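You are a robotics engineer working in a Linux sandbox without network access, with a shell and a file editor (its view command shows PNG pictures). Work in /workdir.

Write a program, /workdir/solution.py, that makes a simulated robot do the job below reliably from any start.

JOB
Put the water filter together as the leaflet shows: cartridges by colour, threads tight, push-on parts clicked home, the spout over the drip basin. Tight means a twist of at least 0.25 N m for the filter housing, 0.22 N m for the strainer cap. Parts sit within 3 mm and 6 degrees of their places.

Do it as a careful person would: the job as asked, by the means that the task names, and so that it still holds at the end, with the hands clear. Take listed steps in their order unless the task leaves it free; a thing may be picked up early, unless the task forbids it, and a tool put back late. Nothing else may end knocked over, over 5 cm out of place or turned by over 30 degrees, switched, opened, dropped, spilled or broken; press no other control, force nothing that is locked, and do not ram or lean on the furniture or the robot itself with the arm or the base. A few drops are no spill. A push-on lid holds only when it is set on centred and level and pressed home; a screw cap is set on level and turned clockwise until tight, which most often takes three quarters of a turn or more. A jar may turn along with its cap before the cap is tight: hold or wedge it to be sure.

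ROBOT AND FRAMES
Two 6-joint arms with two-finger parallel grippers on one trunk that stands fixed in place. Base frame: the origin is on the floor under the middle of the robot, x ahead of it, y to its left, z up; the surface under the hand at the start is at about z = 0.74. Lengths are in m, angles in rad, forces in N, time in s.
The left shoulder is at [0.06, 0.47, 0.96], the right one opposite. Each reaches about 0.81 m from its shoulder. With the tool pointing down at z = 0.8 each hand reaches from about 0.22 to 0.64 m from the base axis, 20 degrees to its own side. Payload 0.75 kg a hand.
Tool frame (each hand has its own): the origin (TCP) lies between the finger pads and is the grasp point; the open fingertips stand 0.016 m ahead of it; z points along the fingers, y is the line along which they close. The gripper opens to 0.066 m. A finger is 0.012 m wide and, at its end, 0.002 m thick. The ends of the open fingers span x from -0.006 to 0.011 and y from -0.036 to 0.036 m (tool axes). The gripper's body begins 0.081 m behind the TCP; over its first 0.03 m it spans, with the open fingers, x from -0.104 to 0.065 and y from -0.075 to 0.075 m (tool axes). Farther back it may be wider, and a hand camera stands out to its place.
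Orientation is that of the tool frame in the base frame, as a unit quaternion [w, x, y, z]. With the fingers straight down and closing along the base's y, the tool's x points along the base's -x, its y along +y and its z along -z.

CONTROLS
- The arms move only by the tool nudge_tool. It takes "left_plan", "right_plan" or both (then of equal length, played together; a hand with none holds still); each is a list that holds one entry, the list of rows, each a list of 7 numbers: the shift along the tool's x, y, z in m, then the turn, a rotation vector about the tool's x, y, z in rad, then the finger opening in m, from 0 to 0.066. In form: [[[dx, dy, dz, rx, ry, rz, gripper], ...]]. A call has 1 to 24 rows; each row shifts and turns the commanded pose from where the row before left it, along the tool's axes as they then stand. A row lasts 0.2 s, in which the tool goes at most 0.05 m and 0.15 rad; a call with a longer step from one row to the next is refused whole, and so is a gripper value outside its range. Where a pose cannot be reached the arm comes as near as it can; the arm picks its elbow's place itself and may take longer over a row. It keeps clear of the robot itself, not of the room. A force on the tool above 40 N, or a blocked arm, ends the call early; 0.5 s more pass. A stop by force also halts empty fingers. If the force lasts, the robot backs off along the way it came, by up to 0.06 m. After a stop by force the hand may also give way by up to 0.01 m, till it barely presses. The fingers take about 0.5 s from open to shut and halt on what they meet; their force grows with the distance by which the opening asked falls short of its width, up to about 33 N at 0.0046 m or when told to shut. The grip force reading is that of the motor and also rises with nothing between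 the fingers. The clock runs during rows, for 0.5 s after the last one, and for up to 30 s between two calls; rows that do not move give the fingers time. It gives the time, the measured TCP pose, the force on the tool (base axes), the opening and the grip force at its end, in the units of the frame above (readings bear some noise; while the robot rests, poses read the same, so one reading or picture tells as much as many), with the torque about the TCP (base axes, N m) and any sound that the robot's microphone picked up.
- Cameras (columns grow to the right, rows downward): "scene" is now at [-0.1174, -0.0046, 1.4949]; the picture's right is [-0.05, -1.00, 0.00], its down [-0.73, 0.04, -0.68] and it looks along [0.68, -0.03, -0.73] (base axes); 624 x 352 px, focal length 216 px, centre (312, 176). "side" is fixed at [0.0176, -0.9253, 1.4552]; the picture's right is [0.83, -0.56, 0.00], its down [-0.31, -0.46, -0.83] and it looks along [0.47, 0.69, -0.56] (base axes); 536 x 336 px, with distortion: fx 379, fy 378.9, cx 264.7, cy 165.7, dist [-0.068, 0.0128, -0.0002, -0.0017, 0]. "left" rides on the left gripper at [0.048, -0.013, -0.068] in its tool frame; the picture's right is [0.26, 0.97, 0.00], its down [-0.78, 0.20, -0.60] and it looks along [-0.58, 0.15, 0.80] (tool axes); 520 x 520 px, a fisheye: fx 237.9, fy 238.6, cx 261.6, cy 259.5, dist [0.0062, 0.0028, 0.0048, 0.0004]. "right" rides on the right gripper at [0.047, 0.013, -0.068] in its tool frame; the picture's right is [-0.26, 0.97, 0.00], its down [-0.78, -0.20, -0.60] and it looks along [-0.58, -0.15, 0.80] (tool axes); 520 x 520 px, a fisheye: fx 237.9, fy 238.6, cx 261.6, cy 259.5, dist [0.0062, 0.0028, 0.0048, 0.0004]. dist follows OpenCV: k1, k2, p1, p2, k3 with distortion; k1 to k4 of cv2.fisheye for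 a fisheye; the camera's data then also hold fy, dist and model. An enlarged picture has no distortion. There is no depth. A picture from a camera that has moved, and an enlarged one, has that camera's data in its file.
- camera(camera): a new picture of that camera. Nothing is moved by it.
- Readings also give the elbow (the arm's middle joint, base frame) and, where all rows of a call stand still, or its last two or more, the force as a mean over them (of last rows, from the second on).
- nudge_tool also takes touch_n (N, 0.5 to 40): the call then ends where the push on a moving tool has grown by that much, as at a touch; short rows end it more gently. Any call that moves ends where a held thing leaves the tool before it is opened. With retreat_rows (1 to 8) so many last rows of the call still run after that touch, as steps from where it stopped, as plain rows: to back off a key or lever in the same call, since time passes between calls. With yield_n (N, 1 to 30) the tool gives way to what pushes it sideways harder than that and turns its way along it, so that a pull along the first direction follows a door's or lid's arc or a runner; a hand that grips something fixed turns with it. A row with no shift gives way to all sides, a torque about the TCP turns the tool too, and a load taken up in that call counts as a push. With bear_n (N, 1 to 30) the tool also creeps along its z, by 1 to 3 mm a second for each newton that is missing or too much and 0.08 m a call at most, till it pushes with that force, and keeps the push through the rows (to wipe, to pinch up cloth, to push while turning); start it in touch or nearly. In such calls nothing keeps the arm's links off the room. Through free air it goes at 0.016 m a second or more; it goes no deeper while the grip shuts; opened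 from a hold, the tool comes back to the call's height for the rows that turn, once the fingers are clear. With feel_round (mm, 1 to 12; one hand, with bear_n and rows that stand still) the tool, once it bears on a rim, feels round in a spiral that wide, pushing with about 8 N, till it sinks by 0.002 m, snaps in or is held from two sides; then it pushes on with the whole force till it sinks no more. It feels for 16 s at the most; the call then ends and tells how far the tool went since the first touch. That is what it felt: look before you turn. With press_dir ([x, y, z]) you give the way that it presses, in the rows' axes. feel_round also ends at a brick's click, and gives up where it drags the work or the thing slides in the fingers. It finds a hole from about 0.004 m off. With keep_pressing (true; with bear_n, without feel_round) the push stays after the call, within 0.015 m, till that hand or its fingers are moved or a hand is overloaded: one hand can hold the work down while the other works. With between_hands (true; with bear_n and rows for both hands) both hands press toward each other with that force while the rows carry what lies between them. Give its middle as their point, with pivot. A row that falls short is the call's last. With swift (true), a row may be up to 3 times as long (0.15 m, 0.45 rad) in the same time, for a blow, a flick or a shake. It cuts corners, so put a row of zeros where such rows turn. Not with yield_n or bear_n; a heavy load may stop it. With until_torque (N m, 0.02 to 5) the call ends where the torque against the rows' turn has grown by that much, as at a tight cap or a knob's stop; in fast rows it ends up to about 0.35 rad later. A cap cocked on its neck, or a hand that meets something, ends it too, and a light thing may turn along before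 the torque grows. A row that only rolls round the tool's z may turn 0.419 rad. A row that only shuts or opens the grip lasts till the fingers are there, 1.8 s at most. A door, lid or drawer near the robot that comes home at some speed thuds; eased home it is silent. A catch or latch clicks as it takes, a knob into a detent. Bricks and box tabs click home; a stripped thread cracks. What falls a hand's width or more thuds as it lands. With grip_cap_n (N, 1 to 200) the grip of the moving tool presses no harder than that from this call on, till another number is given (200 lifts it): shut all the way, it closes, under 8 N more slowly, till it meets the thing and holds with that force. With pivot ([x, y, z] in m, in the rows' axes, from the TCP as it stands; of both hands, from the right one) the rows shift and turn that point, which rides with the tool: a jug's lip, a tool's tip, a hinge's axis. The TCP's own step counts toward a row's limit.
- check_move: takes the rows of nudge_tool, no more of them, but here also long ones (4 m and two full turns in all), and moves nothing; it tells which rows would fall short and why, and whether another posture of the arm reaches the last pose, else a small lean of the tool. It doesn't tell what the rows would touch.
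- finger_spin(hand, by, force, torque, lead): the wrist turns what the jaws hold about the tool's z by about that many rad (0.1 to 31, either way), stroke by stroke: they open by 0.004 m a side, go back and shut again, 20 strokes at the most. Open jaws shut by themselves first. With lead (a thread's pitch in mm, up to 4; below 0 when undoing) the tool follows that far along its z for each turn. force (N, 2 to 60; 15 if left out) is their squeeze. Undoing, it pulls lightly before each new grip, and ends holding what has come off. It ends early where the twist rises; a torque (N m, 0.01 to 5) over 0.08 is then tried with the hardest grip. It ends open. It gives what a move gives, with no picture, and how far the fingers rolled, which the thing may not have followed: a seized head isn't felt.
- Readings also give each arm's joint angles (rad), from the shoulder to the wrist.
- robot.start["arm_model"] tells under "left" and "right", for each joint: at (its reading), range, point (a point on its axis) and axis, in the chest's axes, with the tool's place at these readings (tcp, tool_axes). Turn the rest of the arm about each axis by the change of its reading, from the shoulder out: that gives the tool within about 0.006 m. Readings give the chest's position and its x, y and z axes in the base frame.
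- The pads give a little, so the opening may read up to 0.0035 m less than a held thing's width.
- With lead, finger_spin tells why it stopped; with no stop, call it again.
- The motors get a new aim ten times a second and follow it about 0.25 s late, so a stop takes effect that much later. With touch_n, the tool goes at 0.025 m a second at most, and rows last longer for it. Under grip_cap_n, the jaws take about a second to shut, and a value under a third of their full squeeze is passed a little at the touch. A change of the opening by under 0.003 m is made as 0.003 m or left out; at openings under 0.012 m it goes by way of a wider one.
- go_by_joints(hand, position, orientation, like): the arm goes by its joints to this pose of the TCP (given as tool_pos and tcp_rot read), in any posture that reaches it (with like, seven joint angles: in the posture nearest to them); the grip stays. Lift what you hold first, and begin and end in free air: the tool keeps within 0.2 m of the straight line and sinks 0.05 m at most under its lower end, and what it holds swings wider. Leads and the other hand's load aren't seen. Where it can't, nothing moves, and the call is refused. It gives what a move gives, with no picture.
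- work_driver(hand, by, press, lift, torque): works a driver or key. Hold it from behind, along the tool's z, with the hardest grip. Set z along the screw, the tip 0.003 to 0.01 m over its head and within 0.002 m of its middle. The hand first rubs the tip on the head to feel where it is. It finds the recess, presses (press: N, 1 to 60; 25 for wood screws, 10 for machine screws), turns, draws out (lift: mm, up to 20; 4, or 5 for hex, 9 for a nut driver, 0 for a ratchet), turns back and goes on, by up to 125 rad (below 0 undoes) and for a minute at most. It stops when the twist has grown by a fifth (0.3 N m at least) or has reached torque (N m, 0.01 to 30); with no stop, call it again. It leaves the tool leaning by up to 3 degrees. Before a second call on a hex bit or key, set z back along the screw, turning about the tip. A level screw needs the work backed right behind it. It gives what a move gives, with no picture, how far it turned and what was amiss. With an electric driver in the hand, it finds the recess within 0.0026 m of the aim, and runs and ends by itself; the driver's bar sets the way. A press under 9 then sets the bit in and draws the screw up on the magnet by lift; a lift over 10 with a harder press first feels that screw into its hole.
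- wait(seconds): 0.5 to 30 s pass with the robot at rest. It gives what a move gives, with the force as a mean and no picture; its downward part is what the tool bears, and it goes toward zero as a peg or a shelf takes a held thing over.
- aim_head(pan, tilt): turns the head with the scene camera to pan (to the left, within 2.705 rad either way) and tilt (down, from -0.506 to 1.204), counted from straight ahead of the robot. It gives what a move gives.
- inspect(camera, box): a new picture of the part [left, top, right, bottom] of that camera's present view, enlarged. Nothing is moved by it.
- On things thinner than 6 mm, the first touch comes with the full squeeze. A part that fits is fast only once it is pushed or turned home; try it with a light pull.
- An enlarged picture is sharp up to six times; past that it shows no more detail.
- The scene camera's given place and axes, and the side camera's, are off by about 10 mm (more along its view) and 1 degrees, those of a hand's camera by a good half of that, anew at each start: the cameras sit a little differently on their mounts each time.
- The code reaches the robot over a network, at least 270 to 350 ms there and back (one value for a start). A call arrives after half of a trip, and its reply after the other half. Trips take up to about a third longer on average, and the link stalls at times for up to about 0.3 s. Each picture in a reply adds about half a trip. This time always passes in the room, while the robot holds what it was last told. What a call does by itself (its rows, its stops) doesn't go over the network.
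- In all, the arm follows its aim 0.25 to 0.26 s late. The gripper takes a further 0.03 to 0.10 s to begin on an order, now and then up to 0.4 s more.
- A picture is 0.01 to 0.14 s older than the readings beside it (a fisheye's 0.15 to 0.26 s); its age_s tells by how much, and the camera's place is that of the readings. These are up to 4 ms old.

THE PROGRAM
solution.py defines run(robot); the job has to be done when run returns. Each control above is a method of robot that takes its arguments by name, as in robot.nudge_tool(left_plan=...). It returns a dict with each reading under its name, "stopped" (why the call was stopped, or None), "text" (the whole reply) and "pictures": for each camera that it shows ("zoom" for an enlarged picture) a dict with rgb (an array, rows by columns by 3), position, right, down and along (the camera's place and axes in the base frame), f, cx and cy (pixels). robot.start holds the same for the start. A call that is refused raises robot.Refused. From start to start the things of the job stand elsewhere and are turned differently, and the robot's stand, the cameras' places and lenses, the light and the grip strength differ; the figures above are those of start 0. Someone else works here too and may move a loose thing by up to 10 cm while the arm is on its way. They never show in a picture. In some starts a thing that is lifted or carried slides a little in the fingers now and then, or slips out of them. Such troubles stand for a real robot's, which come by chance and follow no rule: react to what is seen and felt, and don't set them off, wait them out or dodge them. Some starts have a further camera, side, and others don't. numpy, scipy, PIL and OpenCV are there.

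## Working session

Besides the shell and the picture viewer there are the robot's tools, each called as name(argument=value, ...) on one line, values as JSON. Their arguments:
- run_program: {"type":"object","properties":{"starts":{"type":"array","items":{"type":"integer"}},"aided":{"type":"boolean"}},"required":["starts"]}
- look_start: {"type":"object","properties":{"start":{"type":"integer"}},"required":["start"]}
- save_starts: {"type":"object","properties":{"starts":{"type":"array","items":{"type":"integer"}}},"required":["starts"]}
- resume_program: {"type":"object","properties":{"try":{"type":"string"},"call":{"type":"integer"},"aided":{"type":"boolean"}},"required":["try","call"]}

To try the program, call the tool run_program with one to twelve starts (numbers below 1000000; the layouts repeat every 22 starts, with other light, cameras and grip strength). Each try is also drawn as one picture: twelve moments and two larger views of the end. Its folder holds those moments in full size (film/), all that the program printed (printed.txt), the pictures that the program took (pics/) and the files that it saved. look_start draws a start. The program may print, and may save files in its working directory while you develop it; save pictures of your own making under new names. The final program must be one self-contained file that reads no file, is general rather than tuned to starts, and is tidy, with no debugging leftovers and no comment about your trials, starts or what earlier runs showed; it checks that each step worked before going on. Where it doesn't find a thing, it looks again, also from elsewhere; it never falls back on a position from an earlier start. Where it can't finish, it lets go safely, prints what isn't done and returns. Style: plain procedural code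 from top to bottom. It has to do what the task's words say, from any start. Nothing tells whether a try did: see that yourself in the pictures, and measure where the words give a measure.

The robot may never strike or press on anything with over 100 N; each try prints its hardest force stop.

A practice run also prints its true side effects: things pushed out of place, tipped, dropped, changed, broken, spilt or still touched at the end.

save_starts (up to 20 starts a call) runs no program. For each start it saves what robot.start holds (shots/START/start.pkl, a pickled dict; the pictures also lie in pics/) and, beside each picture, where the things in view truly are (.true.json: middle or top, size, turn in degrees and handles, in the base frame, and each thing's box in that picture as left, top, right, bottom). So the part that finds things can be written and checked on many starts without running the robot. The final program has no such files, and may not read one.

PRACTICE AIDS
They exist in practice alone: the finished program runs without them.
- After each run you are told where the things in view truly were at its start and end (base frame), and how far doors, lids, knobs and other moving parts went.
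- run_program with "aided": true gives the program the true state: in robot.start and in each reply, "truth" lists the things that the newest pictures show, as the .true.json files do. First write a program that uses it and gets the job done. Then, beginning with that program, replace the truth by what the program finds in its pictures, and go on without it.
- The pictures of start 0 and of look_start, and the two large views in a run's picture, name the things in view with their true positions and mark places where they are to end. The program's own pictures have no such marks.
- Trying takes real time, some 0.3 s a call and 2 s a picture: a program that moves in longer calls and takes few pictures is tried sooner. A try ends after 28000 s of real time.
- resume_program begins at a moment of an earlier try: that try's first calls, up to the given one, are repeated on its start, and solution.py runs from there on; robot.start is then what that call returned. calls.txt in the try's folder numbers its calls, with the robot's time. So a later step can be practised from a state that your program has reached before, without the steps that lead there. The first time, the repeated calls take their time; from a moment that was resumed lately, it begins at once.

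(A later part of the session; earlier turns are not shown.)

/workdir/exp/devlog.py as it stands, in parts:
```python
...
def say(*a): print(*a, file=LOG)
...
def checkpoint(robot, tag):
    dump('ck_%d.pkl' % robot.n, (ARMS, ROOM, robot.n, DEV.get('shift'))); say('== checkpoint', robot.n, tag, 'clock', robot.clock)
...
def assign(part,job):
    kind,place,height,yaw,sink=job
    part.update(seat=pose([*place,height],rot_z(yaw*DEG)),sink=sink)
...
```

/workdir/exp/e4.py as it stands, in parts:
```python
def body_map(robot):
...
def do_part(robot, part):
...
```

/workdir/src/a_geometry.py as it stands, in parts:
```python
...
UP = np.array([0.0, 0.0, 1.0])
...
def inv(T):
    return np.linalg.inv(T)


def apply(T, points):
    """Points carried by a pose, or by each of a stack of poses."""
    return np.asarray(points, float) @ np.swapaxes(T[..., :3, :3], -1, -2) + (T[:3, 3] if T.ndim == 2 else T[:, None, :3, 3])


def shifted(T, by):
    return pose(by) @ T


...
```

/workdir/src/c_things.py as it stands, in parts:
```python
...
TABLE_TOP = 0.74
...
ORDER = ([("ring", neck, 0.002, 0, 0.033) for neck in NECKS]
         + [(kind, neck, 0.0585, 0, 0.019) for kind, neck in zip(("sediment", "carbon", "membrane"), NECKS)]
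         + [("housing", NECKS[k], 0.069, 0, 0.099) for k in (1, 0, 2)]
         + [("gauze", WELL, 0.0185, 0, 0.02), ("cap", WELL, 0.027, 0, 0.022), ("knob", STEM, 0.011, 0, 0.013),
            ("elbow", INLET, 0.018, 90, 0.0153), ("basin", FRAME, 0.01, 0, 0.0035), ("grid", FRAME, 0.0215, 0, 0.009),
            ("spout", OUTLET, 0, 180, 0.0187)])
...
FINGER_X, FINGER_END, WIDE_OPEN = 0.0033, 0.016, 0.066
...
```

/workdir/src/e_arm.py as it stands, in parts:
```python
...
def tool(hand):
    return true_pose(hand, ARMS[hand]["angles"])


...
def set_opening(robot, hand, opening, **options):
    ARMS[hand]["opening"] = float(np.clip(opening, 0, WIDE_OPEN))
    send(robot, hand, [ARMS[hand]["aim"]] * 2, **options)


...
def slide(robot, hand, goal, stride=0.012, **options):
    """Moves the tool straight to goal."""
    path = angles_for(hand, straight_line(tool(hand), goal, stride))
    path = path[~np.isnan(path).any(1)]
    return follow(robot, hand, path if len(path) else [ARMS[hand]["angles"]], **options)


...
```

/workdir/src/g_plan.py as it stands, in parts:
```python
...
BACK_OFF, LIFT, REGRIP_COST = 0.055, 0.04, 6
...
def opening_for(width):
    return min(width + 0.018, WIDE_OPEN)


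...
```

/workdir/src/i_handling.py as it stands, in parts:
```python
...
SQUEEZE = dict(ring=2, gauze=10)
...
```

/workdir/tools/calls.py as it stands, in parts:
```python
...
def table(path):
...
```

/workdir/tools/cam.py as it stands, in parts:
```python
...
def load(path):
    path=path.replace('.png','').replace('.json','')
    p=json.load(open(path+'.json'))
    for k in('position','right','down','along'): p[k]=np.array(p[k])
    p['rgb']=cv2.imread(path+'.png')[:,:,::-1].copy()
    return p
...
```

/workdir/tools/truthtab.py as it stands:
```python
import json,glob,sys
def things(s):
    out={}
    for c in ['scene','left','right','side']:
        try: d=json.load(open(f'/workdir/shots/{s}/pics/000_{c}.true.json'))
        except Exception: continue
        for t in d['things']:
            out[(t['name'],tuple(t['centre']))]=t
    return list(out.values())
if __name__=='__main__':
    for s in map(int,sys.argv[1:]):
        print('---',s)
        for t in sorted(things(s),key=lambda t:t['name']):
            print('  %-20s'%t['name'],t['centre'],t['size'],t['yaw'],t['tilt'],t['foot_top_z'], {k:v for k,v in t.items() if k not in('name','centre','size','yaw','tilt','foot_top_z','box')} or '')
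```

```bash
cd /workdir; cat src/i_handling.py src/j_mounting.py exp/devlog.py exp/e4.py; cat tools/dev.py tools/build.py tools/truthparts.py tools/plantest.py tools/showfit.py
```

```text
# ---------------------------------------------------------------- taking parts and setting them down

SQUEEZE = dict(ring=2, gauze=10)


def hidden_by(hand, view, *left_out):
    """All that a hand's picture shows besides some parts: the table, the other things and the fingers."""
    return TABLE + surroundings(*left_out) + moved(view["tool"], fingers(ARMS[hand]["gap"]))


def fit_part(views, part, T, others, freedom, reach):
    motion, share, count, _ = fit(views, moved(T, SHAPES[part["kind"]]), others, T[:3, 3], freedom, reach)
    return motion @ T, share * min(count / 30, 1)


def locate(robot, hand, part, doubt=0.006):
    """Finds exactly where a part rests, from where the hand is. False if it is not about where it was."""
    tilt = 0.05 if part["kind"] == "spout" else 0.01
    wide = look(robot, hand)
    others = hidden_by(hand, wide, part)
    T, share = fit_part([wide], part, part["T"], others, np.diag([doubt, doubt, 0.002, tilt, tilt, 20 * doubt]), 24)
    if share > 0.3 and part["kind"] not in ("housing", "spout"):
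        close = look_closely(robot, hand, part_balls(part["kind"], T)[:, :3])
        T, share = fit_part([close], part, T, others, np.diag([0.002, 0.002, 0.001, tilt, tilt, 0.05]), 12)
    if share > 0.35:
        part["T"] = T
    return share > 0.35


def see_grip(hand, views):
    """Finds how the held part lies in the fingers: about as it was taken unless the pictures show that it has slid."""
    arm = ARMS[hand]
    at = views[0]["tool"]
    solids, others = moved(at @ arm["grip"], SHAPES[arm["holds"]["kind"]]), hidden_by(hand, views[0])
    in_tool = np.kron(np.eye(2), at[:3, :3].T)
    fits = [fit(views, solids, others, apply(at, [FINGER_X, 0, 0.008]), np.diag(spread) @ in_tool, reach) for spread, reach in
            (([0.001, 0.0005, 0.001, 0.003, 0.005, 0.005], 10), ([0.004, 0.0007, 0.004, 0.02, 0.12, 0.03], 32))]
    motion, share, _, _ = fits[fits[1][1] > 1.15 * fits[0][1] + 0.02]
    if share > 0.3:
        arm["grip"] = inv(at) @ motion @ at @ arm["grip"]
    return share > 0.3


def best_pose(hand, part, T, grip, width, rise):
    """The tool's pose for a grip on a part at T, at the part's best spin; None if no spin will do."""
    tools = T @ pose(R=rot_z(spins(part["kind"]))) @ inv(grip)
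    cost = tool_costs(hand, tools, width, surroundings(part), rise)
    return tools[cost.argmin()] if np.isfinite(cost.min()) else None


def take(robot, hand, part, at, width):
    """Grips a part with the tool at a pose, corrected by a look from near by, and lifts it."""
    arm = ARMS[hand]
    grip = inv(at) @ part["T"]
    arm["opening"] = WIDE_OPEN
    travel(robot, hand, angles_for(hand, at @ pose([0, 0, -BACK_OFF])))
    if not locate(robot, hand, part):
        return False
    at = part["T"] @ inv(grip)
    arm["opening"] = opening_for(width)
    slide(robot, hand, at @ pose([0, 0, -0.03]))
    slide(robot, hand, at, 0.008)
    trim(robot, hand, at, np.array([0, 0, 0.01]), (0.001, 0.0012, 1.5 * DEG))
    set_opening(robot, hand, 0, grip_cap_n=SQUEEZE.get(part["kind"], 200))
    missed = difference(inv(tool(hand)) @ at, np.eye(4)) * [1, 0, 1, 0, 1, 0]
    arm.update(holds=part, grip=twist(missed, np.zeros(3)) @ grip, width=width)
    slide(robot, hand, shifted(tool(hand), LIFT * UP), 0.008)
    return True


def let_go(robot, hand):
    """Opens the fingers and backs off the way they came."""
    arm = ARMS[hand]
    arm["holds"]["T"] = tool(hand) @ arm["grip"]
    set_opening(robot, hand, opening_for(arm["width"]))
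    arm["holds"] = None
    slide(robot, hand, tool(hand) @ pose([0, 0, -BACK_OFF]))
    if arm["unsure"]:
        settle_aim(robot, hand, arm["angles"].copy())


def see_base(hand, views):
    """Where the base, with what is on it by now, stands as this hand sees it from where it is."""
    arm = ARMS[hand]
    at = views[0]["tool"]
    solids = moved(ROOM["base"], BASE) + [solid for part in ROOM["parts"] if part["done"] and part["kind"] == "basin" for solid in shape_of(part)]
    others = TABLE + moved(at, fingers(arm["gap"])) + [solid for part in ROOM["parts"] if part["done"] and part["kind"] != "basin" for solid in shape_of(part)]
    if arm["holds"] is not None:
        others += moved(at @ arm["grip"], SHAPES[arm["holds"]["kind"]])
    motion, share, _, _ = fit(views, solids, others, at[:3, 3], free_motions(0.002, 0.006), 16)
    return motion if share > 0.4 else np.eye(4)
# ---------------------------------------------------------------- mounting a held part

PRESS_FORCE, TIGHT_TWIST = 28, 0.4


def held_pose(hand):
    return tool(hand) @ ARMS[hand]["grip"]


def foot_of(kind):
    return part_balls(kind)[:, 2].min() * UP


def line_up(robot, hand, seat, height):
    """Holds the part this far over its seat, going by pictures that show both. Returns the seat as the hand sees it."""
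    arm = ARMS[hand]
    kind = arm["holds"]["kind"]
    views = [look(robot, hand), look_closely(robot, hand, apply(held_pose(hand), part_balls(kind)[:, :3]))]
    see_grip(hand, views)
    seen = see_base(hand, views) @ seat
    goal = shifted(seen @ inv(arm["grip"]), height * UP)
    if np.linalg.norm(difference(goal, tool(hand))[:3]) > 0.003:
        slide(robot, hand, goal, 0.006)
    trim(robot, hand, goal, apply(arm["grip"], foot_of(kind)))
    return seen


def height_over(hand, seen):
    return (held_pose(hand) - seen)[2, 3]


def press(robot, hand, force, **options):
    """Presses straight down with what the hand holds."""
    down = (tool(hand)[:3, :3].T @ -UP).tolist()
    return send(robot, hand, [ARMS[hand]["aim"]] * (3 if options else 12), bear_n=force, press_dir=down, **options)


def strokes(hand, part, T):
    """The widest swing about a screwed part that a hand can make: the tool's poses along it, clockwise."""
    tools, widths, for_mounting = grips(part["kind"])
    solids, best = surroundings(part), (0, None)
    for grip, width in zip(tools[for_mounting], widths[for_mounting]):
        swing = T @ pose(R=rot_z(np.arange(360, -360, -5) * DEG)) @ grip
        cost = np.tile(tool_costs(hand, swing[:72], width, solids, 0.01), 2)
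        smooth = abs(np.diff(angles_for(hand, swing), axis=0)).max(1) < 0.3
        first = 0
        for k in range(1, len(swing)):
            if not (cost[k] < 6 and cost[k - 1] < 6 and smooth[k - 1]):
                first = k
            first = max(first, k - 30)
            worth = (k - first) / (1 + 0.1 * cost[first:k + 1].mean())
            if worth > best[0]:
                best = (worth, swing[first:k + 1])
    return best[1]
# ---- development only: logging
import pickle, time, os
np.set_printoptions(precision=4, suppress=True, linewidth=220)
CALLS = []
LOG = open('log.txt', 'w', buffering=1)
def say(*a): print(*a, file=LOG)
class Logged:
    def __init__(self, robot):
        self.robot, self.start, self.Refused, self.n, self.clock = robot, robot.start, robot.Refused, 0, 0
        self.truth = robot.start.get('truth')
    def __getattr__(self, name):
        f = getattr(self.robot, name)
        def call(**kw):
            r = f(**kw); self.n += 1
            if r.get('truth') is not None: self.truth = r['truth']
            if 'clock' in r: self.clock = r['clock']
            CALLS.append(dict(n=self.n, name=name, kw=kw, reply={k: v for k, v in r.items() if k != 'pictures'}, aim={h: ARMS[h].get('aim') for h in ARMS}, way={h: ARMS[h]['way'].copy() for h in ARMS}))
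            odd = [l for l in r.get('text', '').split('\n') if not l.startswith(('left_', 'right_', 'clock', 'chest', 'head'))]
            if r.get('stopped') or 'sound' in r.get('text', '').lower() or any(k in kw for k in ('bear_n', 'until_torque')):
                say('   [%d]' % self.n, name, {k: v for k, v in kw.items() if 'plan' not in k}, '|', ' / '.join(odd))
            return r
        return call
def dump(name='calls.pkl', what=None):
    pickle.dump(CALLS if what is None else what, open(name, 'wb'))
def overlay(view, solids, others=(), scale=1, gain=1.3, img=None, col=(0, 255, 0)):
    im = cv2.resize(np.uint8(np.clip(view['image'] * gain, 0, 255)), None, fx=scale, fy=scale, interpolation=cv2.INTER_CUBIC) if img is None else img
    e = visible_edges(view, solids, list(others))
    for p in e['pixels']:
        q = (p + 0.5) * scale - 0.5
        cv2.circle(im, (int(round(q[0] * 16)), int(round(q[1] * 16))), 12, col, -1, cv2.LINE_AA, 4)
    return im
FITS = []
_fit = fit
def fit(views, solids, others, centre, freedom, reach=12, rounds=3):
    r = _fit(views, solids, others, centre, freedom, reach, rounds)
    if DEV.get('fits'):
        n = DEV['robot'].n; k = len(FITS)
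        FITS.append(dict(n=n, views=[dict(v, image=np.uint8(v['image'] + 0.5), fits=None) for v in views], solids=solids, others=others, centre=centre, freedom=freedom, reach=reach, result=r))
        say('     fit %d call %d: %d solids share %.2f n %.0f' % (k, n, len(solids), r[1], r[2]), 'move', mm(apply(r[0], centre) - centre), np.round(turn_vector(r[0][:3, :3]) / DEG, 1))
    return r
DEV = {}
def mm(v): return np.round(np.asarray(v) * 1e3, 1)
def checkpoint(robot, tag):
    dump('ck_%d.pkl' % robot.n, (ARMS, ROOM, robot.n, DEV.get('shift'))); say('== checkpoint', robot.n, tag, 'clock', robot.clock)
def restore(robot, path):
    arms, room, robot.n, DEV['shift'] = pickle.load(open(path, 'rb')); ARMS.update(arms); ROOM.update(room)
def finish():
    dump(); dump('fits.pkl', FITS)
NAMES={'seal ring':'ring','sediment cartridge':'sediment','carbon cartridge':'carbon','membrane cartridge':'membrane','gauze strainer':'gauze','drip basin':'basin','drip grid':'grid','filter housing':'housing','strainer cap':'cap','inlet elbow':'elbow','tap knob':'knob','swan-neck spout':'spout'}
def truth_parts(things,shift=np.zeros(3)):
    out=[]
    for t in things:
        if t['name'] not in NAMES: continue
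        k=NAMES[t['name']]; y=t['yaw']*DEG; R=rot_z(y)@rot_y(t['tilt']*DEG); p=np.array(t['centre'],float)
        if k=='elbow' and t['tilt']>45: R=rot_z(y-np.pi/2)@rot_y(t['tilt']*DEG)@rot_z(-np.pi/2)
        if k=='elbow': p=p-R@[0.0048,0,0]
        if k=='spout': R=rot_z(y-np.pi/2)@rot_y(t['tilt']*DEG); p=p-R@[0.0395,0,0.081]
        out.append(dict(kind=k,T=pose(p+shift,R),done=False))
    return out
def truth_room(things,shift=np.zeros(3)):
    parts=ROOM['parts']=truth_parts(things,shift)
    rings=sorted([p['T'][:3,3] for p in parts if p['kind']=='ring'],key=lambda p:p[1])
    ROOM['board']=pose([*rings[1][:2],TABLE_TOP],rot_z(heading(rings[2]-rings[0])-np.pi/2))
    T=[p['T'] for p in parts if p['kind']=='spout'][0]
    ROOM['block']=pose([*T[:2,3],TABLE_TOP],levelled(T)[:3,:3])
    ROOM['fixtures']=moved(ROOM['board'],BOARD)+moved(ROOM['block'],BLOCK)
def assign(part,job):
    kind,place,height,yaw,sink=job
    part.update(seat=pose([*place,height],rot_z(yaw*DEG)),sink=sink)
def true_of(robot, kind, T):
    c = [p['T'] for p in truth_parts(robot.truth, DEV['shift']) if p['kind'] == kind]
    return min(c, key=lambda X: np.linalg.norm(X[:3, 3] - T[:3, 3])) if c else None
def tell(robot, tag, kind, T):
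    X = true_of(robot, kind, T); B = inv(ROOM['base'])
    tilt = lambda T: np.round((B @ T)[:2, 2] / DEG, 1)
    say('   %-10s est' % tag, mm((B @ T)[:3, 3]), tilt(T), 'true', *((mm((B @ X)[:3, 3]), 'tilt %.0f' % (np.arccos(X[2, 2]) / DEG), 'yaw %.0f' % (heading((B @ X)[:3, 0]) / DEG), 'diff', mm(T[:3, 3] - X[:3, 3])) if X is not None else ('unseen',)))
def state(robot, hand, tag):
    arm = ARMS[hand]; T = inv(ROOM['base']) @ tool(hand) @ (arm['grip'] if arm['holds'] is not None else np.eye(4))
    say('   %-10s [%d] at' % (tag, robot.n), mm(T[:3, 3]), np.round(T[:2, 2] / DEG, 1), 'gap %.1f' % (arm['gap'] * 1e3), 'F', arm['wrench'][:3], 'M', arm['wrench'][3:])
def begin(robot):
    meet_arms(robot)
    for h in ARMS:
        follow(robot, h, joint_line(h, ARMS[h]['angles'], rest_angles(h)), rest=0); settle_aim(robot, h, rest_angles(h))
    say('base', find_base(robot), ROOM['base'][:3, 3], heading(ROOM['base'][:3, 0]) / DEG)
    things = robot.truth
    for h in ARMS:
        ok = learn_arm(robot, h); arm = ARMS[h]
        say(h, ok, len(arm['sightings']), 'rms', np.round(learn_faults(h).std(0), 1), 'off', np.round(arm['faults'][:6] / DEG, 1), 'stand', mm(arm['faults'][12:15]))
        park(robot, h)
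    DEV['shift'] = (ARMS['left']['faults'][12:15] + ARMS['right']['faults'][12:15]) / 2 * [1, 1, 0]
    truth_room(things, DEV['shift']); say('parts', len(ROOM['parts']))
    checkpoint(robot, 'calibrated')
def body_map(robot):
    import re
    hand = 'right'
    for lean, az in ((0, 0), (45, 0), (45, -40)):
        for z in (0.84, 0.93, 1.05, 1.18):
            line = 'lean %d az %d wrist z %.2f:' % (lean, az, z)
            for y in (-0.35, -0.25, -0.15, -0.05, 0.03):
                R = leaning(az * DEG, lean * DEG)
                Ts = [chain(hand, ARMS[hand]['aim'])[0]] + [pose(np.array(w) + HAND_LENGTH * R[:, 2], R) for w in ([0.36, -0.35, 1.1], [0.33, y, z], [-0.05, y, z])]
                rows = [[*(inv(a) @ b)[:3, 3], *turn_vector((inv(a) @ b)[:3, :3]), 0.066] for a, b in zip(Ts, Ts[1:])]
                t = robot.check_move(right_plan=[np.array(rows).tolist()])['text']
                m = re.findall(r'row (\d+): ([^;]*); short by ([\d.]+)', t)
                if not DEV.get('shown'): say(t); DEV['shown'] = bool(m)
                line += '  y%.2f ' % y + ('r%s %s %.3f' % (m[0][0], m[0][1][-12:], float(m[0][2]) - 0.05) if m else 'free')
            say(line)
def screw(robot, hand, part, seen):
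    arm = ARMS[hand]; kind = part['kind']
    for k in range(8):
        swing = strokes(hand, part, seen)
        say('   stroke', len(swing) * 5 - 5, 'deg lean %.0f' % (np.arccos(-swing[0][2, 2]) / DEG), 'az %.0f' % (heading(swing[0][:3, 2]) / DEG))
        arm['opening'] = opening_for(arm['width'])
        if k == 0:
            travel(robot, hand, angles_for(hand, swing[0] @ pose([0, 0, -0.03]))); slide(robot, hand, swing[0], 0.008)
        else:
            follow(robot, hand, angles_for(hand, swing[:DEV['reached']:][::-1]))
        trim(robot, hand, swing[0], np.zeros(3), (0.001, 0.0015, 1.5 * DEG))
        set_opening(robot, hand, 0, grip_cap_n=200); state(robot, hand, 'gripped')
        R0 = tool(hand)[:3, :3]
        for piece in np.array_split(swing[1:], 3):
            r = follow(robot, hand, angles_for(hand, shifted(piece, -0.003 * UP)), free=False, until_torque=TIGHT_TWIST, rest=0)
            state(robot, hand, 'turn %.0f' % (turn_vector(tool(hand)[:3, :3] @ R0.T)[2] / DEG)); tell(robot, '', kind, seen)
            if r['stopped']: break
        DEV['reached'] = 1 + int(np.argmin([np.linalg.norm(difference(T, tool(hand))[3:]) for T in swing]))
        set_opening(robot, hand, opening_for(arm['width']))
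        if r['stopped']: break
    slide(robot, hand, tool(hand) @ pose([0, 0, -BACK_OFF])); settle_aim(robot, hand, arm['angles'].copy())
def do_part(robot, part):
    kind = part['kind']
    for k in range(3):
        plan = plan_grip(part)
        if plan is None: say('no plan'); return
        hand, at, width, place = plan; arm = ARMS[hand]
        say(kind, hand, 'width', width, 'lean %.0f' % (np.arccos(-at[2, 2]) / DEG), 'via', None if place is None else place[:3, 3])
        if not take(robot, hand, part, at, width): say('not found'); return
        tell(robot, 'lifted', kind, held_pose(hand)); state(robot, hand, 'lifted')
        if place is None: break
        goal = best_pose(hand, part, place, arm['grip'], width, LIFT)
        if goal is None: say('no pose'); return
        travel(robot, hand, angles_for(hand, shifted(goal, LIFT * UP)))
        if kind != 'ring': see_grip(hand, [look(robot, hand)])
        goal = best_pose(hand, part, place, arm['grip'], width, LIFT)
        slide(robot, hand, shifted(goal, 0.006 * UP))
        slide(robot, hand, shifted(goal, -0.003 * UP), 0.003, free=False); state(robot, hand, 'down')
        let_go(robot, hand); locate(robot, hand, part, 0.003); tell(robot, 'set down', kind, part['T'])
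    rise = part['sink'] + 0.012
    goal = best_pose(hand, part, seat_of(part), arm['grip'], width, rise)
    if goal is None: say('no pose'); return
    travel(robot, hand, angles_for(hand, shifted(goal, rise * UP)))
    seat = goal @ arm['grip']
    for h in dict(ring=(0.021, 0.018), housing=(0.103, 0.02, 0.016)).get(kind, (part['sink'] + 0.004, part['sink'] + 0.003)):
        seen = line_up(robot, hand, seat, h); say('   seen off', mm(seen[:3, 3] - seat[:3, 3])); tell(robot, 'hover', kind, held_pose(hand))
    checkpoint(robot, 'hover ' + kind)
    goal = seen @ inv(arm['grip'])
    slide(robot, hand, shifted(goal, -0.003 * UP), 0.002, free=False); state(robot, hand, 'down'); tell(robot, 'down', kind, held_pose(hand))
    if height_over(hand, seen) > 0.005 and kind != 'ring':
        press(robot, hand, 8, feel_round=2); state(robot, hand, 'felt'); tell(robot, 'felt', kind, held_pose(hand))
    if kind in ('sediment', 'carbon', 'membrane', 'knob', 'elbow', 'spout'):
        press(robot, hand, PRESS_FORCE); state(robot, hand, 'pressed'); tell(robot, 'pressed', kind, held_pose(hand))
    checkpoint(robot, 'down ' + kind)
    let_go(robot, hand)
    locate(robot, hand, part, 0.003); tell(robot, 'end', kind, part['T']); part['done'] = True
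    if kind in ('cap', 'housing'):
        checkpoint(robot, 'screw ' + kind)
        screw(robot, hand, part, pose([*seen[:2, 3], part['T'][2, 3]])); locate(robot, hand, part, 0.003); tell(robot, 'screwed', kind, part['T'])
def run(robot):
    robot = DEV['robot'] = Logged(robot)
    try:
        begin(robot); DEV['fits'] = True
        y = ROOM['board'][:2, 3] - DEV['shift'][:2]
        lay = min(LAY, key=lambda k: np.linalg.norm(LAY[k] - y))
        if lay == 0: body_map(robot)
        for j in {0: [0, 2], 1: [9, 10, 11], 2: [1, 4, 6], 3: [13, 14, 0, 3, 7], 8: [12, 5, 11]}[lay]:
            c = [p for p in ROOM['parts'] if p['kind'] == ORDER[j][0] and not p['done']]
            if not c: continue
            assign(c[0], ORDER[j]); do_part(robot, c[0]); checkpoint(robot, 'done')
    finally:
        finish()
LAY={k:np.array(v) for k,v in {0: [0.362, -0.344], 1: [0.46, -0.386], 2: [0.475, -0.438], 3: [0.43, -0.346], 8: [0.406, -0.381]}.items()}
import glob,pickle,sys,os,json
_src=''.join(open(f).read()+'\n' for f in sorted(glob.glob('/workdir/src/*.py')))
exec(compile(_src,'built','exec'),globals())
np.set_printoptions(precision=4,suppress=True,linewidth=200)
def load_pic(path):
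    path=path.replace('.png','').replace('.json','')
    p=json.load(open(path+'.json'))
    for k in('position','right','down','along'): p[k]=np.array(p[k])
    p['rgb']=cv2.imread(path+'.png')[:,:,::-1].copy()
    return p
def overlay(view,solids,others=(),scale=2,gain=1.3,crop=False,img=None,col=(0,255,0)):
    im=cv2.resize(np.uint8(np.clip(view['image']*gain,0,255)),None,fx=scale,fy=scale,interpolation=cv2.INTER_CUBIC) if img is None else img
    e=visible_edges(view,solids,list(others))
    for p,s in zip(e['pixels'],e['step']):
        q=(p+0.5)*scale-0.5
        cv2.circle(im,(int(round(q[0]*16)),int(round(q[1]*16))),12,col if not np.isnan(s[0]) else (255,0,255),-1,cv2.LINE_AA,4)
    if crop and len(e['pixels']):
        lo=np.maximum((e['pixels'].min(0)-15)*scale,0).astype(int); hi=((e['pixels'].max(0)+15)*scale).astype(int)
        im=im[lo[1]:hi[1],lo[0]:hi[0]]
    return im
def sheet(ims,out,cols=3,size=None):
    if size: ims=[cv2.resize(i,None,fx=size/max(i.shape[:2]),fy=size/max(i.shape[:2]),interpolation=cv2.INTER_AREA) for i in ims]
    h=max(i.shape[0] for i in ims); w=max(i.shape[1] for i in ims); rows=(len(ims)+cols-1)//cols
    W=np.zeros((h*rows,w*cols,3),np.uint8)
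    for k,i in enumerate(ims): W[(k//cols)*h:(k//cols)*h+i.shape[0],(k%cols)*w:(k%cols)*w+i.shape[1]]=i
    cv2.imwrite(out,W[:,:,::-1])
import glob,sys
s=''.join(open(f).read().rstrip()+'\n\n\n' for f in sorted(glob.glob('/workdir/src/*.py'))+sys.argv[1:]).rstrip()+'\n'
compile(s,'solution','exec'); open('/workdir/solution.py','w').write(s); print(len(s.splitlines()),'lines')
NAMES={'seal ring':'ring','sediment cartridge':'sediment','carbon cartridge':'carbon','membrane cartridge':'membrane','gauze strainer':'gauze','drip basin':'basin','drip grid':'grid','filter housing':'housing','strainer cap':'cap','inlet elbow':'elbow','tap knob':'knob','swan-neck spout':'spout'}
def truth_parts(things,shift=np.zeros(3)):
    out=[]
    for t in things:
        if t['name'] not in NAMES: continue
        k=NAMES[t['name']]; y=t['yaw']*DEG; R=rot_z(y)@rot_y(t['tilt']*DEG); p=np.array(t['centre'],float)
        if k=='elbow' and t['tilt']>45: R=rot_z(y-np.pi/2)@rot_y(t['tilt']*DEG)@rot_z(-np.pi/2)
        if k=='elbow': p=p-R@[0.0048,0,0]
        if k=='spout': R=rot_z(y-np.pi/2)@rot_y(t['tilt']*DEG); p=p-R@[0.0395,0,0.081]
        out.append(dict(kind=k,T=pose(p+shift,R),done=False))
    return out
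def truth_room(things,shift=np.zeros(3)):
    parts=ROOM['parts']=truth_parts(things,shift)
    rings=sorted([p['T'][:3,3] for p in parts if p['kind']=='ring'],key=lambda p:p[1])
    ROOM['board']=pose([*rings[1][:2],TABLE_TOP],rot_z(heading(rings[2]-rings[0])-np.pi/2))
    T=[p['T'] for p in parts if p['kind']=='spout'][0]
    ROOM['block']=pose([*T[:2,3],TABLE_TOP],levelled(T)[:3,:3])
    ROOM['fixtures']=moved(ROOM['board'],BOARD)+moved(ROOM['block'],BLOCK)
def assign(part,job):
    kind,place,height,yaw,sink=job
    part.update(seat=pose([*place,height],rot_z(yaw*DEG)),sink=sink)
exec(open('/workdir/tools/dev.py').read()); exec(open('/workdir/tools/truthparts.py').read())
sys.path.insert(0,'tools'); from truthtab import things
import time
for h in SIDE: ARMS[h]=dict(faults=FAULT_USUAL,holds=None)
bases={}
for s in range(44,55):
    try: K=pickle.load(open(f'runs/010_start{s}/keep.pkl','rb'))
    except Exception: continue
    bases[s%22]=shifted(K['base'],-(K['left']['faults'][12:15]+K['right']['faults'][12:15])/2*[1,1,0])
for s in map(int,sys.argv[1:]):
    truth_room(things(s)); ROOM['base']=bases[s]; print('--- layout',s,ROOM['base'][:3,3],len(ROOM['parts']))
    for job in ORDER:
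        c=[p for p in ROOM['parts'] if p['kind']==job[0] and not p['done']]
        if not c: print('missing',job[0]); continue
        part=c[0]; assign(part,job); line=job[0].ljust(9); t0=time.time()
        for k in range(4):
            plan=plan_grip(part)
            if plan is None: line+=' NO PLAN'; break
            hand,T,w,place=plan
            grip=inv(T)@part['T']; goal=seat_of(part) if place is None else place
            ts=goal@pose(R=rot_z(spins(job[0])))@inv(grip); cs=tool_costs(hand,ts,w,surroundings(part),part['sink']+0.012 if place is None else LIFT); T2=ts[cs.argmin()]
            d=lambda T:'%3.0f/%4.0f'%(np.arccos(-T[2,2])/DEG,wrap(heading(T[:3,2])-heading(T[:3,3]-shoulder(hand)))/DEG)+('' if T[2,0]<0.01 else '^')
            line+=' | %s w%2.0f %s (%.1f) > %s (%.1f)'%(hand[0],w*1e3,d(T),tool_costs(hand,T[None],w,surroundings(part),LIFT)[0],d(T2),cs.min())+('' if place is None else ' @%.2f,%.2f'%tuple(place[:2,3]))
            part['T']=goal
            if place is None: break
        part['T']=seat_of(part); part['done']=True
        print(line,' %.1fs'%(time.time()-t0))
exec(open('/workdir/tools/dev.py').read())
# showfit.py size cols run:k[:viewindex][c] ...   (c = crop)
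ims=[]; cache={}
for a in sys.argv[3:]:
    crop=a.endswith('c'); a=a.rstrip('c').split(':'); 
    if a[0] not in cache: cache={a[0]:pickle.load(open(f'/workdir/runs/{a[0].replace("_","_start")}/fits.pkl','rb'))}
    F=cache[a[0]][int(a[1])]; v=F['views'][int(a[2]) if len(a)>2 else -1]; v=dict(v,image=np.float32(v['image']))
    S=int(sys.argv[1]); sol=moved(F['result'][0],F['solids']); sc=S/520
    if crop:
        e=visible_edges(v,sol,F['others'])['pixels']
        if len(e): sc=min(4,S/(np.ptp(e,axis=0).max()+30))
    im=overlay(v,sol,F['others'],scale=sc,crop=crop)[::-1,::-1].copy()
    cv2.putText(im,'%s:%s %.2f'%(a[0],a[1],F['result'][1]),(3,14),0,0.45,(255,255,0),1,cv2.LINE_AA); ims.append(im)
sheet(ims,'/workdir/view/a.png',int(sys.argv[2]))
```

View /workdir/start0/pics/000_scene.png

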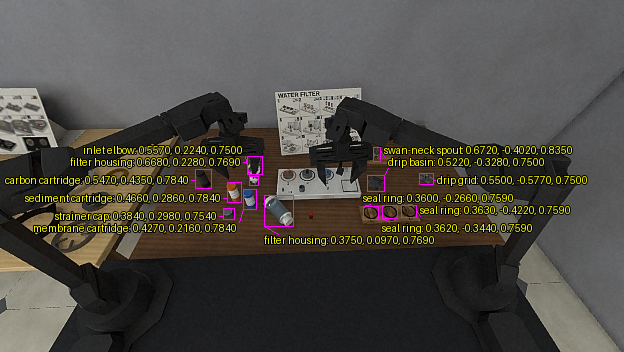

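```bash
cd /workdir; ls runs runs/013* start0/pics; python3 tools/truthtab.py 0 1; cat runs/013_start0/log.txt | head -80
```

```text
runs:
003_start0
004_start1
004_start2
005_start0
006_start0
006_start1
007_start0
007_start1
007_start8
008_start0
009_start0
010_start44
010_start45
010_start46
010_start47
010_start48
010_start49
010_start50
010_start51
010_start52
010_start53
010_start54
011_start50
012_start0
012_start1
012_start2
012_start3
012_start8
013_start0
013_start1
013_start2
013_start3
013_start8

runs/013_start0:
calls.pkl
calls.txt
ck_45.pkl
film
film.png
fits.pkl
log.txt
pics
printed.txt
solution.py

runs/013_start1:
calls.pkl
calls.txt
ck_45.pkl
film
film.png
fits.pkl
log.txt
pics
printed.txt
solution.py

runs/013_start2:
calls.pkl
calls.txt
ck_45.pkl
film
film.png
fits.pkl
log.txt
pics
printed.txt
solution.py

runs/013_start3:
calls.pkl
calls.txt
ck_45.pkl
film
film.png
fits.pkl
log.txt
pics
printed.txt
solution.py

runs/013_start8:
calls.pkl
calls.txt
ck_45.pkl
film
film.png
fits.pkl
log.txt
pics
printed.txt
solution.py

start0/pics:
000_left.json
000_left.png
000_right.json
000_right.png
000_scene.json
000_scene.png
000_side.json
000_side.png
--- 0
  carbon cartridge     [0.547, 0.435, 0.784] [0.036, 0.036, 0.088] -25.0 0 [0.74, 0.828] 
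  drip basin           [0.522, -0.328, 0.75] [0.058, 0.058, 0.02] 51.0 0 [0.74, 0.76] 
  drip grid            [0.55, -0.577, 0.75] [0.05, 0.05, 0.021] -49.0 0 [0.74, 0.761] 
  filter housing       [0.668, 0.228, 0.769] [0.058, 0.058, 0.13] 2.0 90 [0.739, 0.798] 
  filter housing       [0.801, 0.436, 0.769] [0.058, 0.058, 0.13] 69.0 90 [0.739, 0.798] 
  filter housing       [0.375, 0.097, 0.769] [0.058, 0.058, 0.13] -141.0 90 [0.739, 0.798] 
  gauze strainer       [0.359, -0.028, 0.756] [0.016, 0.016, 0.033] 110.0 0 [0.74, 0.773] 
  inlet elbow          [0.557, 0.224, 0.75] [0.032, 0.022, 0.036] -24.0 96 [0.736, 0.765] 
  membrane cartridge   [0.427, 0.216, 0.784] [0.036, 0.036, 0.088] 93.0 0 [0.74, 0.828] 
  seal ring            [0.36, -0.266, 0.759] [0.058, 0.058, 0.004] -89.0 0 [0.757, 0.761] 
  seal ring            [0.362, -0.344, 0.759] [0.058, 0.058, 0.004] -89.0 0 [0.757, 0.761] 
  seal ring            [0.363, -0.422, 0.759] [0.058, 0.058, 0.004] -89.0 0 [0.757, 0.761] 
  sediment cartridge   [0.466, 0.286, 0.784] [0.036, 0.036, 0.088] -164.0 0 [0.74, 0.828] 
  strainer cap         [0.384, 0.298, 0.754] [0.035, 0.035, 0.028] 160.0 0 [0.74, 0.768] 
  swan-neck spout      [0.672, -0.402, 0.835] [0.025, 0.104, 0.162] -2.0 3 [0.752, 0.919] 
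  tap knob             [0.69, -0.135, 0.751] [0.032, 0.032, 0.022] 136.0 0 [0.74, 0.762] 
--- 1
  carbon cartridge     [0.519, 0.363, 0.784] [0.036, 0.036, 0.088] 113.0 0 [0.74, 0.828] 
  drip basin           [0.588, -0.352, 0.75] [0.058, 0.058, 0.02] -87.0 0 [0.74, 0.76] 
  drip grid            [0.267, -0.248, 0.75] [0.05, 0.05, 0.021] 167.0 0 [0.74, 0.761] 
  filter housing       [0.282, 0.119, 0.769] [0.058, 0.058, 0.13] 99.0 90 [0.739, 0.798] 
  filter housing       [0.714, 0.446, 0.769] [0.058, 0.058, 0.13] -141.0 90 [0.739, 0.798] 
  filter housing       [0.271, 0.303, 0.769] [0.058, 0.058, 0.13] -76.0 90 [0.739, 0.798] 
  gauze strainer       [0.558, 0.26, 0.756] [0.016, 0.016, 0.033] 71.0 0 [0.74, 0.773] 
  inlet elbow          [0.677, 0.178, 0.75] [0.032, 0.022, 0.036] 99.0 96 [0.736, 0.765] 
  membrane cartridge   [0.549, 0.167, 0.784] [0.036, 0.036, 0.088] -169.0 0 [0.74, 0.828] 
  seal ring            [0.459, -0.308, 0.759] [0.058, 0.058, 0.004] -89.0 0 [0.757, 0.761] 
  seal ring            [0.46, -0.386, 0.759] [0.058, 0.058, 0.004] -89.0 0 [0.757, 0.761] 
  seal ring            [0.461, -0.464, 0.759] [0.058, 0.058, 0.004] -89.0 0 [0.757, 0.761] 
  sediment cartridge   [0.624, 0.27, 0.784] [0.036, 0.036, 0.088] 176.0 0 [0.74, 0.828] 
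  strainer cap         [0.309, -0.012, 0.754] [0.035, 0.035, 0.028] -65.0 0 [0.74, 0.768] 
  swan-neck spout      [0.705, -0.397, 0.835] [0.025, 0.104, 0.162] -15.0 3 [0.752, 0.919] 
  tap knob             [0.57, -0.464, 0.751] [0.032, 0.032, 0.022] 28.0 0 [0.74, 0.762] 
base True [ 0.5488 -0.0274  0.774 ] -0.20772838152625683
left True 8 rms [0.1 0.1 0.2 0.2 0.1 0.2] off [-0.2 -0.2  0.4 -0.4 -0.2  0.7] stand [-8.2 -3.9 -0.1]
right True 8 rms [0.3 0.7 0.4 0.2 0.2 0.1] off [-0.   0.3 -0.2  0.3  0.7 -3.7] stand [ -9.1 -10.9   1.9]
parts 16
== checkpoint 45 calibrated clock 103.2
right hand would fall short: row 3 (row 3: the arm would meet the robot's body; short by 0.256 m and 0.0 rad; no clear posture reaches the last pose from here)
lean 0 az 0 wrist z 0.84:  y-0.35 r3 robot's body 0.206  y-0.25 r3 robot's body 0.207  y-0.15 r3 robot's body 0.206  y-0.05 r3 robot's body 0.208  y0.03 r2 he shoulder) -0.033
lean 0 az 0 wrist z 0.93:  y-0.35 r3 robot's body 0.244  y-0.25 r3 robot's body 0.244  y-0.15 r3 robot's body 0.241  y-0.05 r3 robot's body 0.243  y0.03 r3 robot's body 0.243
lean 0 az 0 wrist z 1.05:  y-0.35 r3 robot's body 0.188  y-0.25 r3 robot's body 0.187  y-0.15 r3 robot's body 0.185  y-0.05 r3 robot's body 0.186  y0.03 r3 robot's body 0.187
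lean 0 az 0 wrist z 1.18:  y-0.35 free  y-0.25 free  y-0.15 free  y-0.05 free  y0.03 r2 is stretched -0.045
lean 45 az 0 wrist z 0.84:  y-0.35 r3 he shoulder) 0.305  y-0.25 r3 robot's body 0.194  y-0.15 r3 robot's body 0.201  y-0.05 r3 robot's body 0.206  y0.03 r2 he shoulder) -0.033
lean 45 az 0 wrist z 0.93:  y-0.35 r3 he shoulder) 0.153  y-0.25 r3 robot's body 0.139  y-0.15 r3 robot's body 0.143  y-0.05 r3 robot's body 0.141  y0.03 r3 robot's body 0.142
lean 45 az 0 wrist z 1.05:  y-0.35 r3 robot's body 0.039  y-0.25 free  y-0.15 free  y-0.05 free  y0.03 free
lean 45 az 0 wrist z 1.18:  y-0.35 free  y-0.25 free  y-0.15 free  y-0.05 free  y0.03 r2 is stretched -0.043
lean 45 az -40 wrist z 0.84:  y-0.35 r3 he shoulder) 0.291  y-0.25 r3 robot's body 0.204  y-0.15 r3 robot's body 0.203  y-0.05 r3 robot's body 0.204  y0.03 r2 he shoulder) -0.033
lean 45 az -40 wrist z 0.93:  y-0.35 r3 robot's body 0.169  y-0.25 r3 robot's body 0.166  y-0.15 r3 robot's body 0.166  y-0.05 r3 robot's body 0.168  y0.03 r3 robot's body 0.169
lean 45 az -40 wrist z 1.05:  y-0.35 r3 robot's body 0.118  y-0.25 r3 robot's body -0.027  y-0.15 free  y-0.05 free  y0.03 free
lean 45 az -40 wrist z 1.18:  y-0.35 r3 robot's body 0.037  y-0.25 free  y-0.15 free  y-0.05 free  y0.03 r2 is stretched -0.045
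ring right width 0.058 lean 0 via [ 0.27  -0.09   0.742]
     fit 0 call 107: 1 solids share 0.90 n 188 move [-2.  -1.4  0.2] [-0.  0. -0.]
     fit 1 call 108: 1 solids share 0.87 n 171 move [0.  0.  0.3] [-0.1  0.2 -0. ]
   lifted     est [-200.6 -249.2   24.6] [-0.2  0.3] true [-199.6 -247.7   24. ] tilt 0 yaw -88 diff [-1.1 -1.5  0.6]
   lifted     [115] at [-200.6 -249.2   24.6] [-0.2  0.3] gap 29.8 F [-0.8 -1.2 -5. ] M [-0.02 -0.09  0.06]
   down       [118] at [-278.1  -63.   -32.3] [-0.  0.] gap 29.8 F [ 0.6 -0.4  9.6] M [-0.24  0.02 -0.13]
     fit 2 call 121: 1 solids share 0.86 n 175 move [-8.9  3.   0.1] [0. 0. 0.]
     fit 3 call 122: 1 solids share 0.78 n 167 move [-0.2  0.1  0.5] [-0.3  0.  -0. ]
   set down   est [-287.3  -60.   -31.7] [-0.   0.3] true [-284.2  -59.   -32. ] tilt 0 yaw -56 diff [-3.  -0.9  0.3]
ring left width 0.058 lean 23 via None
     fit 4 call 127: 1 solids share 0.89 n 136 move [0.1 1.5 0.2] [ 0.1  0.  -0. ]
     fit 5 call 128: 1 solids share 0.83 n 154 move [-0.   0.3  0.5] [ 0.3 -0.2  0. ]
   lifted     est [-281.8  -59.8    9.3] [-0.4  0.3] true [-279.2  -59.   -32. ] tilt 0 yaw -56 diff [-2.5 -0.8 41.3]
   lifted     [135] at [-281.8  -59.8    9.3] [-0.4  0.3] gap 37.4 F [ 3.6 -4.7 -4.5] M [ 0.03  0.01 -0.07]
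     fit 6 call 138: 1 solids share 0.06 n 175 move [ 0.4 -1.2  0.9] [-0.  0.  0.]
     fit 7 call 138: 1 solids share 0.10 n 206 move [-0.8  1.  -7.2] [-1.2 -2.  -0.1]
```

```bash
cd /workdir; sed -i 's/fits\[fits\[1\]\[1\] > 1.15 \* fits\[0\]\[1\] + 0.02\]/fits[int(fits[1][1] > 1.15 * fits[0][1] + 0.02)]/' src/i_handling.py; cat tools/calls.py; python3 - <<'E'
import pickle,numpy as np
np.set_printoptions(precision=4,suppress=True,linewidth=200)
C=pickle.load(open('runs/013_start0/calls.pkl','rb'))
for c in C:
    if c['n']>=109 and c['n']<=136 and c['name']=='nudge_tool':
        h='left' if 'left_plan' in c['kw'] else 'right'; r=c['reply']
        ring=[t['centre'] for t in r.get('truth') or [] if t['name']=='seal ring']
        print(c['n'],h[0],len(c['kw'][h+'_plan'][0]),c['kw'][h+'_plan'][0][-1][-1],r['clock'],r[h+'_tool_pos'],r[h+'_finger_gap'],r[h+'_grasp_force'],r[h+'_ft_force'],sorted(ring,key=lambda p:-p[1])[:1],r['stopped'])
E
```

```text
exec(open('/workdir/tools/dev.py').read())
def table(path):
    C=pickle.load(open(path+'/calls.pkl','rb')); out=[]
    for h in SIDE: ARMS[h]={}
    for i,c in enumerate(C):
        if c['name']!='nudge_tool': continue
        h='left' if 'left_plan' in c['kw'] else 'right'
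        if i+1>=len(C): break
        aim=C[i+1]['aim'][h]
        if (aim==c['aim'][h]).all() and len(c['kw'][h+'_plan'][0])==24: continue
        note_readings(c['reply']); a=ARMS[h]
        out.append(dict(n=c['n'],h=h,q=a['angles'].copy(),aim=aim,way=c['way'][h],w=a['wrench'].copy(),rows=len(c['kw'][h+'_plan'][0]),load=loads(h,a['angles']),clock=c['reply']['clock']))
    return out
109 r 4 0.066 131.4 [0.3635, -0.2611, 0.8023] 0.066 0.2 [1.8, 1.4, 2.9] [[0.36, -0.266, 0.759]] None
110 r 5 0.066 133.3 [0.3616, -0.2622, 0.7707] 0.066 0.0 [1.8, 0.1, 2.4] [[0.36, -0.266, 0.759]] None
111 r 2 0.066 134.5 [0.3611, -0.2628, 0.7709] 0.066 0.1 [4.7, 0.8, -5.2] [[0.36, -0.266, 0.759]] None
112 r 2 0.066 135.8 [0.361, -0.2613, 0.7722] 0.066 0.0 [2.5, 1.3, -4.1] [[0.36, -0.266, 0.759]] None
113 r 2 0.066 137.1 [0.3624, -0.2614, 0.7724] 0.066 0.0 [3.3, 0.5, -3.1] [[0.36, -0.266, 0.759]] None
114 r 2 0.0 139.9 [0.3636, -0.2601, 0.7731] 0.0342 0.7 [1.8, 1.1, -0.6] [[0.36, -0.266, 0.759]] None
115 r 7 0.0 142.1 [0.3615, -0.2613, 0.8121] 0.0298 3.1 [-0.8, -1.2, -5.0] [[0.357, -0.267, 0.798]] None
116 r 10 0.0 145.3 [0.282, -0.0736, 0.7953] 0.0298 3.3 [-4.0, -7.7, 2.0] [[0.281, -0.082, 0.782]] None
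117 r 4 0.0 146.9 [0.2827, -0.0729, 0.7627] 0.0298 2.9 [0.7, -0.2, 2.0] [[0.282, -0.081, 0.749]] None
118 r 5 0.0 148.8 [0.2825, -0.0728, 0.7554] 0.0298 3.0 [0.6, -0.4, 9.6] [[0.281, -0.081, 0.742]] None
119 r 2 0.066 150.2 [0.2715, -0.0683, 0.7557] 0.0649 0.0 [-3.7, 0.7, 11.8] [[0.274, -0.078, 0.742]] None
120 r 6 0.066 152.2 [0.2704, -0.0706, 0.8097] 0.0656 0.1 [0.6, 1.1, -3.9] [[0.273, -0.078, 0.742]] None
123 r 23 0.066 159.3 [0.2698, -0.62, 1.1] 0.0656 0.0 [2.5, -2.2, 1.1] [[0.273, -0.078, 0.742]] None
125 l 24 0.066 166.3 [0.3613, 0.0165, 0.8496] 0.066 0.0 [-5.5, 7.2, 1.0] [[0.273, -0.078, 0.742]] None
126 l 5 0.066 168.2 [0.271, -0.058, 0.8034] 0.066 0.2 [-4.6, 8.5, 1.5] [[0.273, -0.078, 0.742]] None
129 l 3 0.066 170.6 [0.272, -0.0653, 0.782] 0.066 0.1 [-3.3, 8.6, 3.3] [[0.273, -0.078, 0.742]] None
130 l 5 0.066 172.5 [0.2741, -0.0785, 0.7588] 0.066 0.0 [-4.0, 12.3, 7.7] [[0.273, -0.078, 0.742]] None
131 l 2 0.066 173.7 [0.2744, -0.0796, 0.7586] 0.066 0.0 [-4.1, 14.4, 10.1] [[0.273, -0.078, 0.742]] None
132 l 2 0.066 174.9 [0.2744, -0.0796, 0.7586] 0.066 0.1 [-2.2, 10.1, 9.9] [[0.273, -0.078, 0.742]] None
133 l 2 0.066 176.1 [0.2744, -0.0796, 0.7586] 0.066 0.1 [-3.5, 9.8, 11.1] [[0.273, -0.078, 0.742]] None
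134 l 2 0.0 182.1 [0.277, -0.0797, 0.7585] 0.0597 1.8 [-1.1, 6.1, 10.5] [[0.278, -0.078, 0.742]] None
135 l 7 0.0 184.4 [0.2774, -0.0813, 0.7988] 0.0374 0.1 [3.6, -4.7, -4.5] [[0.278, -0.078, 0.742]] None
136 l 20 0.0 189.7 [0.5581, 0.0636, 0.8341] 0.0 14.3 [-2.3, 2.7, 2.5] [[0.278, -0.078, 0.742]] None
```

```bash
cd /workdir; python3 - <<'E'
import re
p='src/i_handling.py'; s=open(p).read()
s=s.replace('''    at = part["T"] @ inv(grip)
    arm["opening"] = opening_for(width)
''','''    at = above_table(part["T"] @ inv(grip))
    grip = inv(at) @ part["T"]
    arm["opening"] = opening_for(width)
''')
s=s.replace('''    set_opening(robot, hand, 0, grip_cap_n=SQUEEZE.get(part["kind"], 200))
''','''    set_opening(robot, hand, RING_PINCH if part["kind"] == "ring" else 0, grip_cap_n=SQUEEZE.get(part["kind"], 200))
''')
s=s.replace('''    slide(robot, hand, shifted(tool(hand), LIFT * UP), 0.008)
    return True
''','''    slide(robot, hand, shifted(tool(hand), LIFT * UP), 0.008)
    if part["kind"] == "ring":
        set_opening(robot, hand, 0, grip_cap_n=RING_SQUEEZE)
    return True
''')
s=s.replace('SQUEEZE = dict(ring=2, gauze=10)','SQUEEZE, RING_PINCH, RING_SQUEEZE = dict(gauze=10), 0.042, 2')
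s=s.replace('''def take(''','''def above_table(at):
    """The tool's pose, raised if its fingertips would touch the table."""
    corners = apply(at, [(FINGER_X + x, y, FINGER_END) for x in (-0.006, 0.006) for y in (-0.03, 0.03)])
    return shifted(at, max(TABLE_TOP + 0.0005 - corners[:, 2].min(), 0) * UP)


def take(''')
open(p,'w').write(s)
p='exp/e4.py'; s=open(p).read()
s=s.replace("        if lay == 0: body_map(robot)\n","")
s=s.replace("""            assign(c[0], ORDER[j]); do_part(robot, c[0]); checkpoint(robot, 'done')
""","""            assign(c[0], ORDER[j]); do_part(robot, c[0]); checkpoint(robot, 'done')
    except Exception:
        import traceback; say(traceback.format_exc())
""")
s=s.replace("{0: [0, 2],","{0: [0, 2, 15],")
open(p,'w').write(s)
E
python3 tools/build.py exp/devlog.py exp/e4.py
```

```text
1466 lines
```

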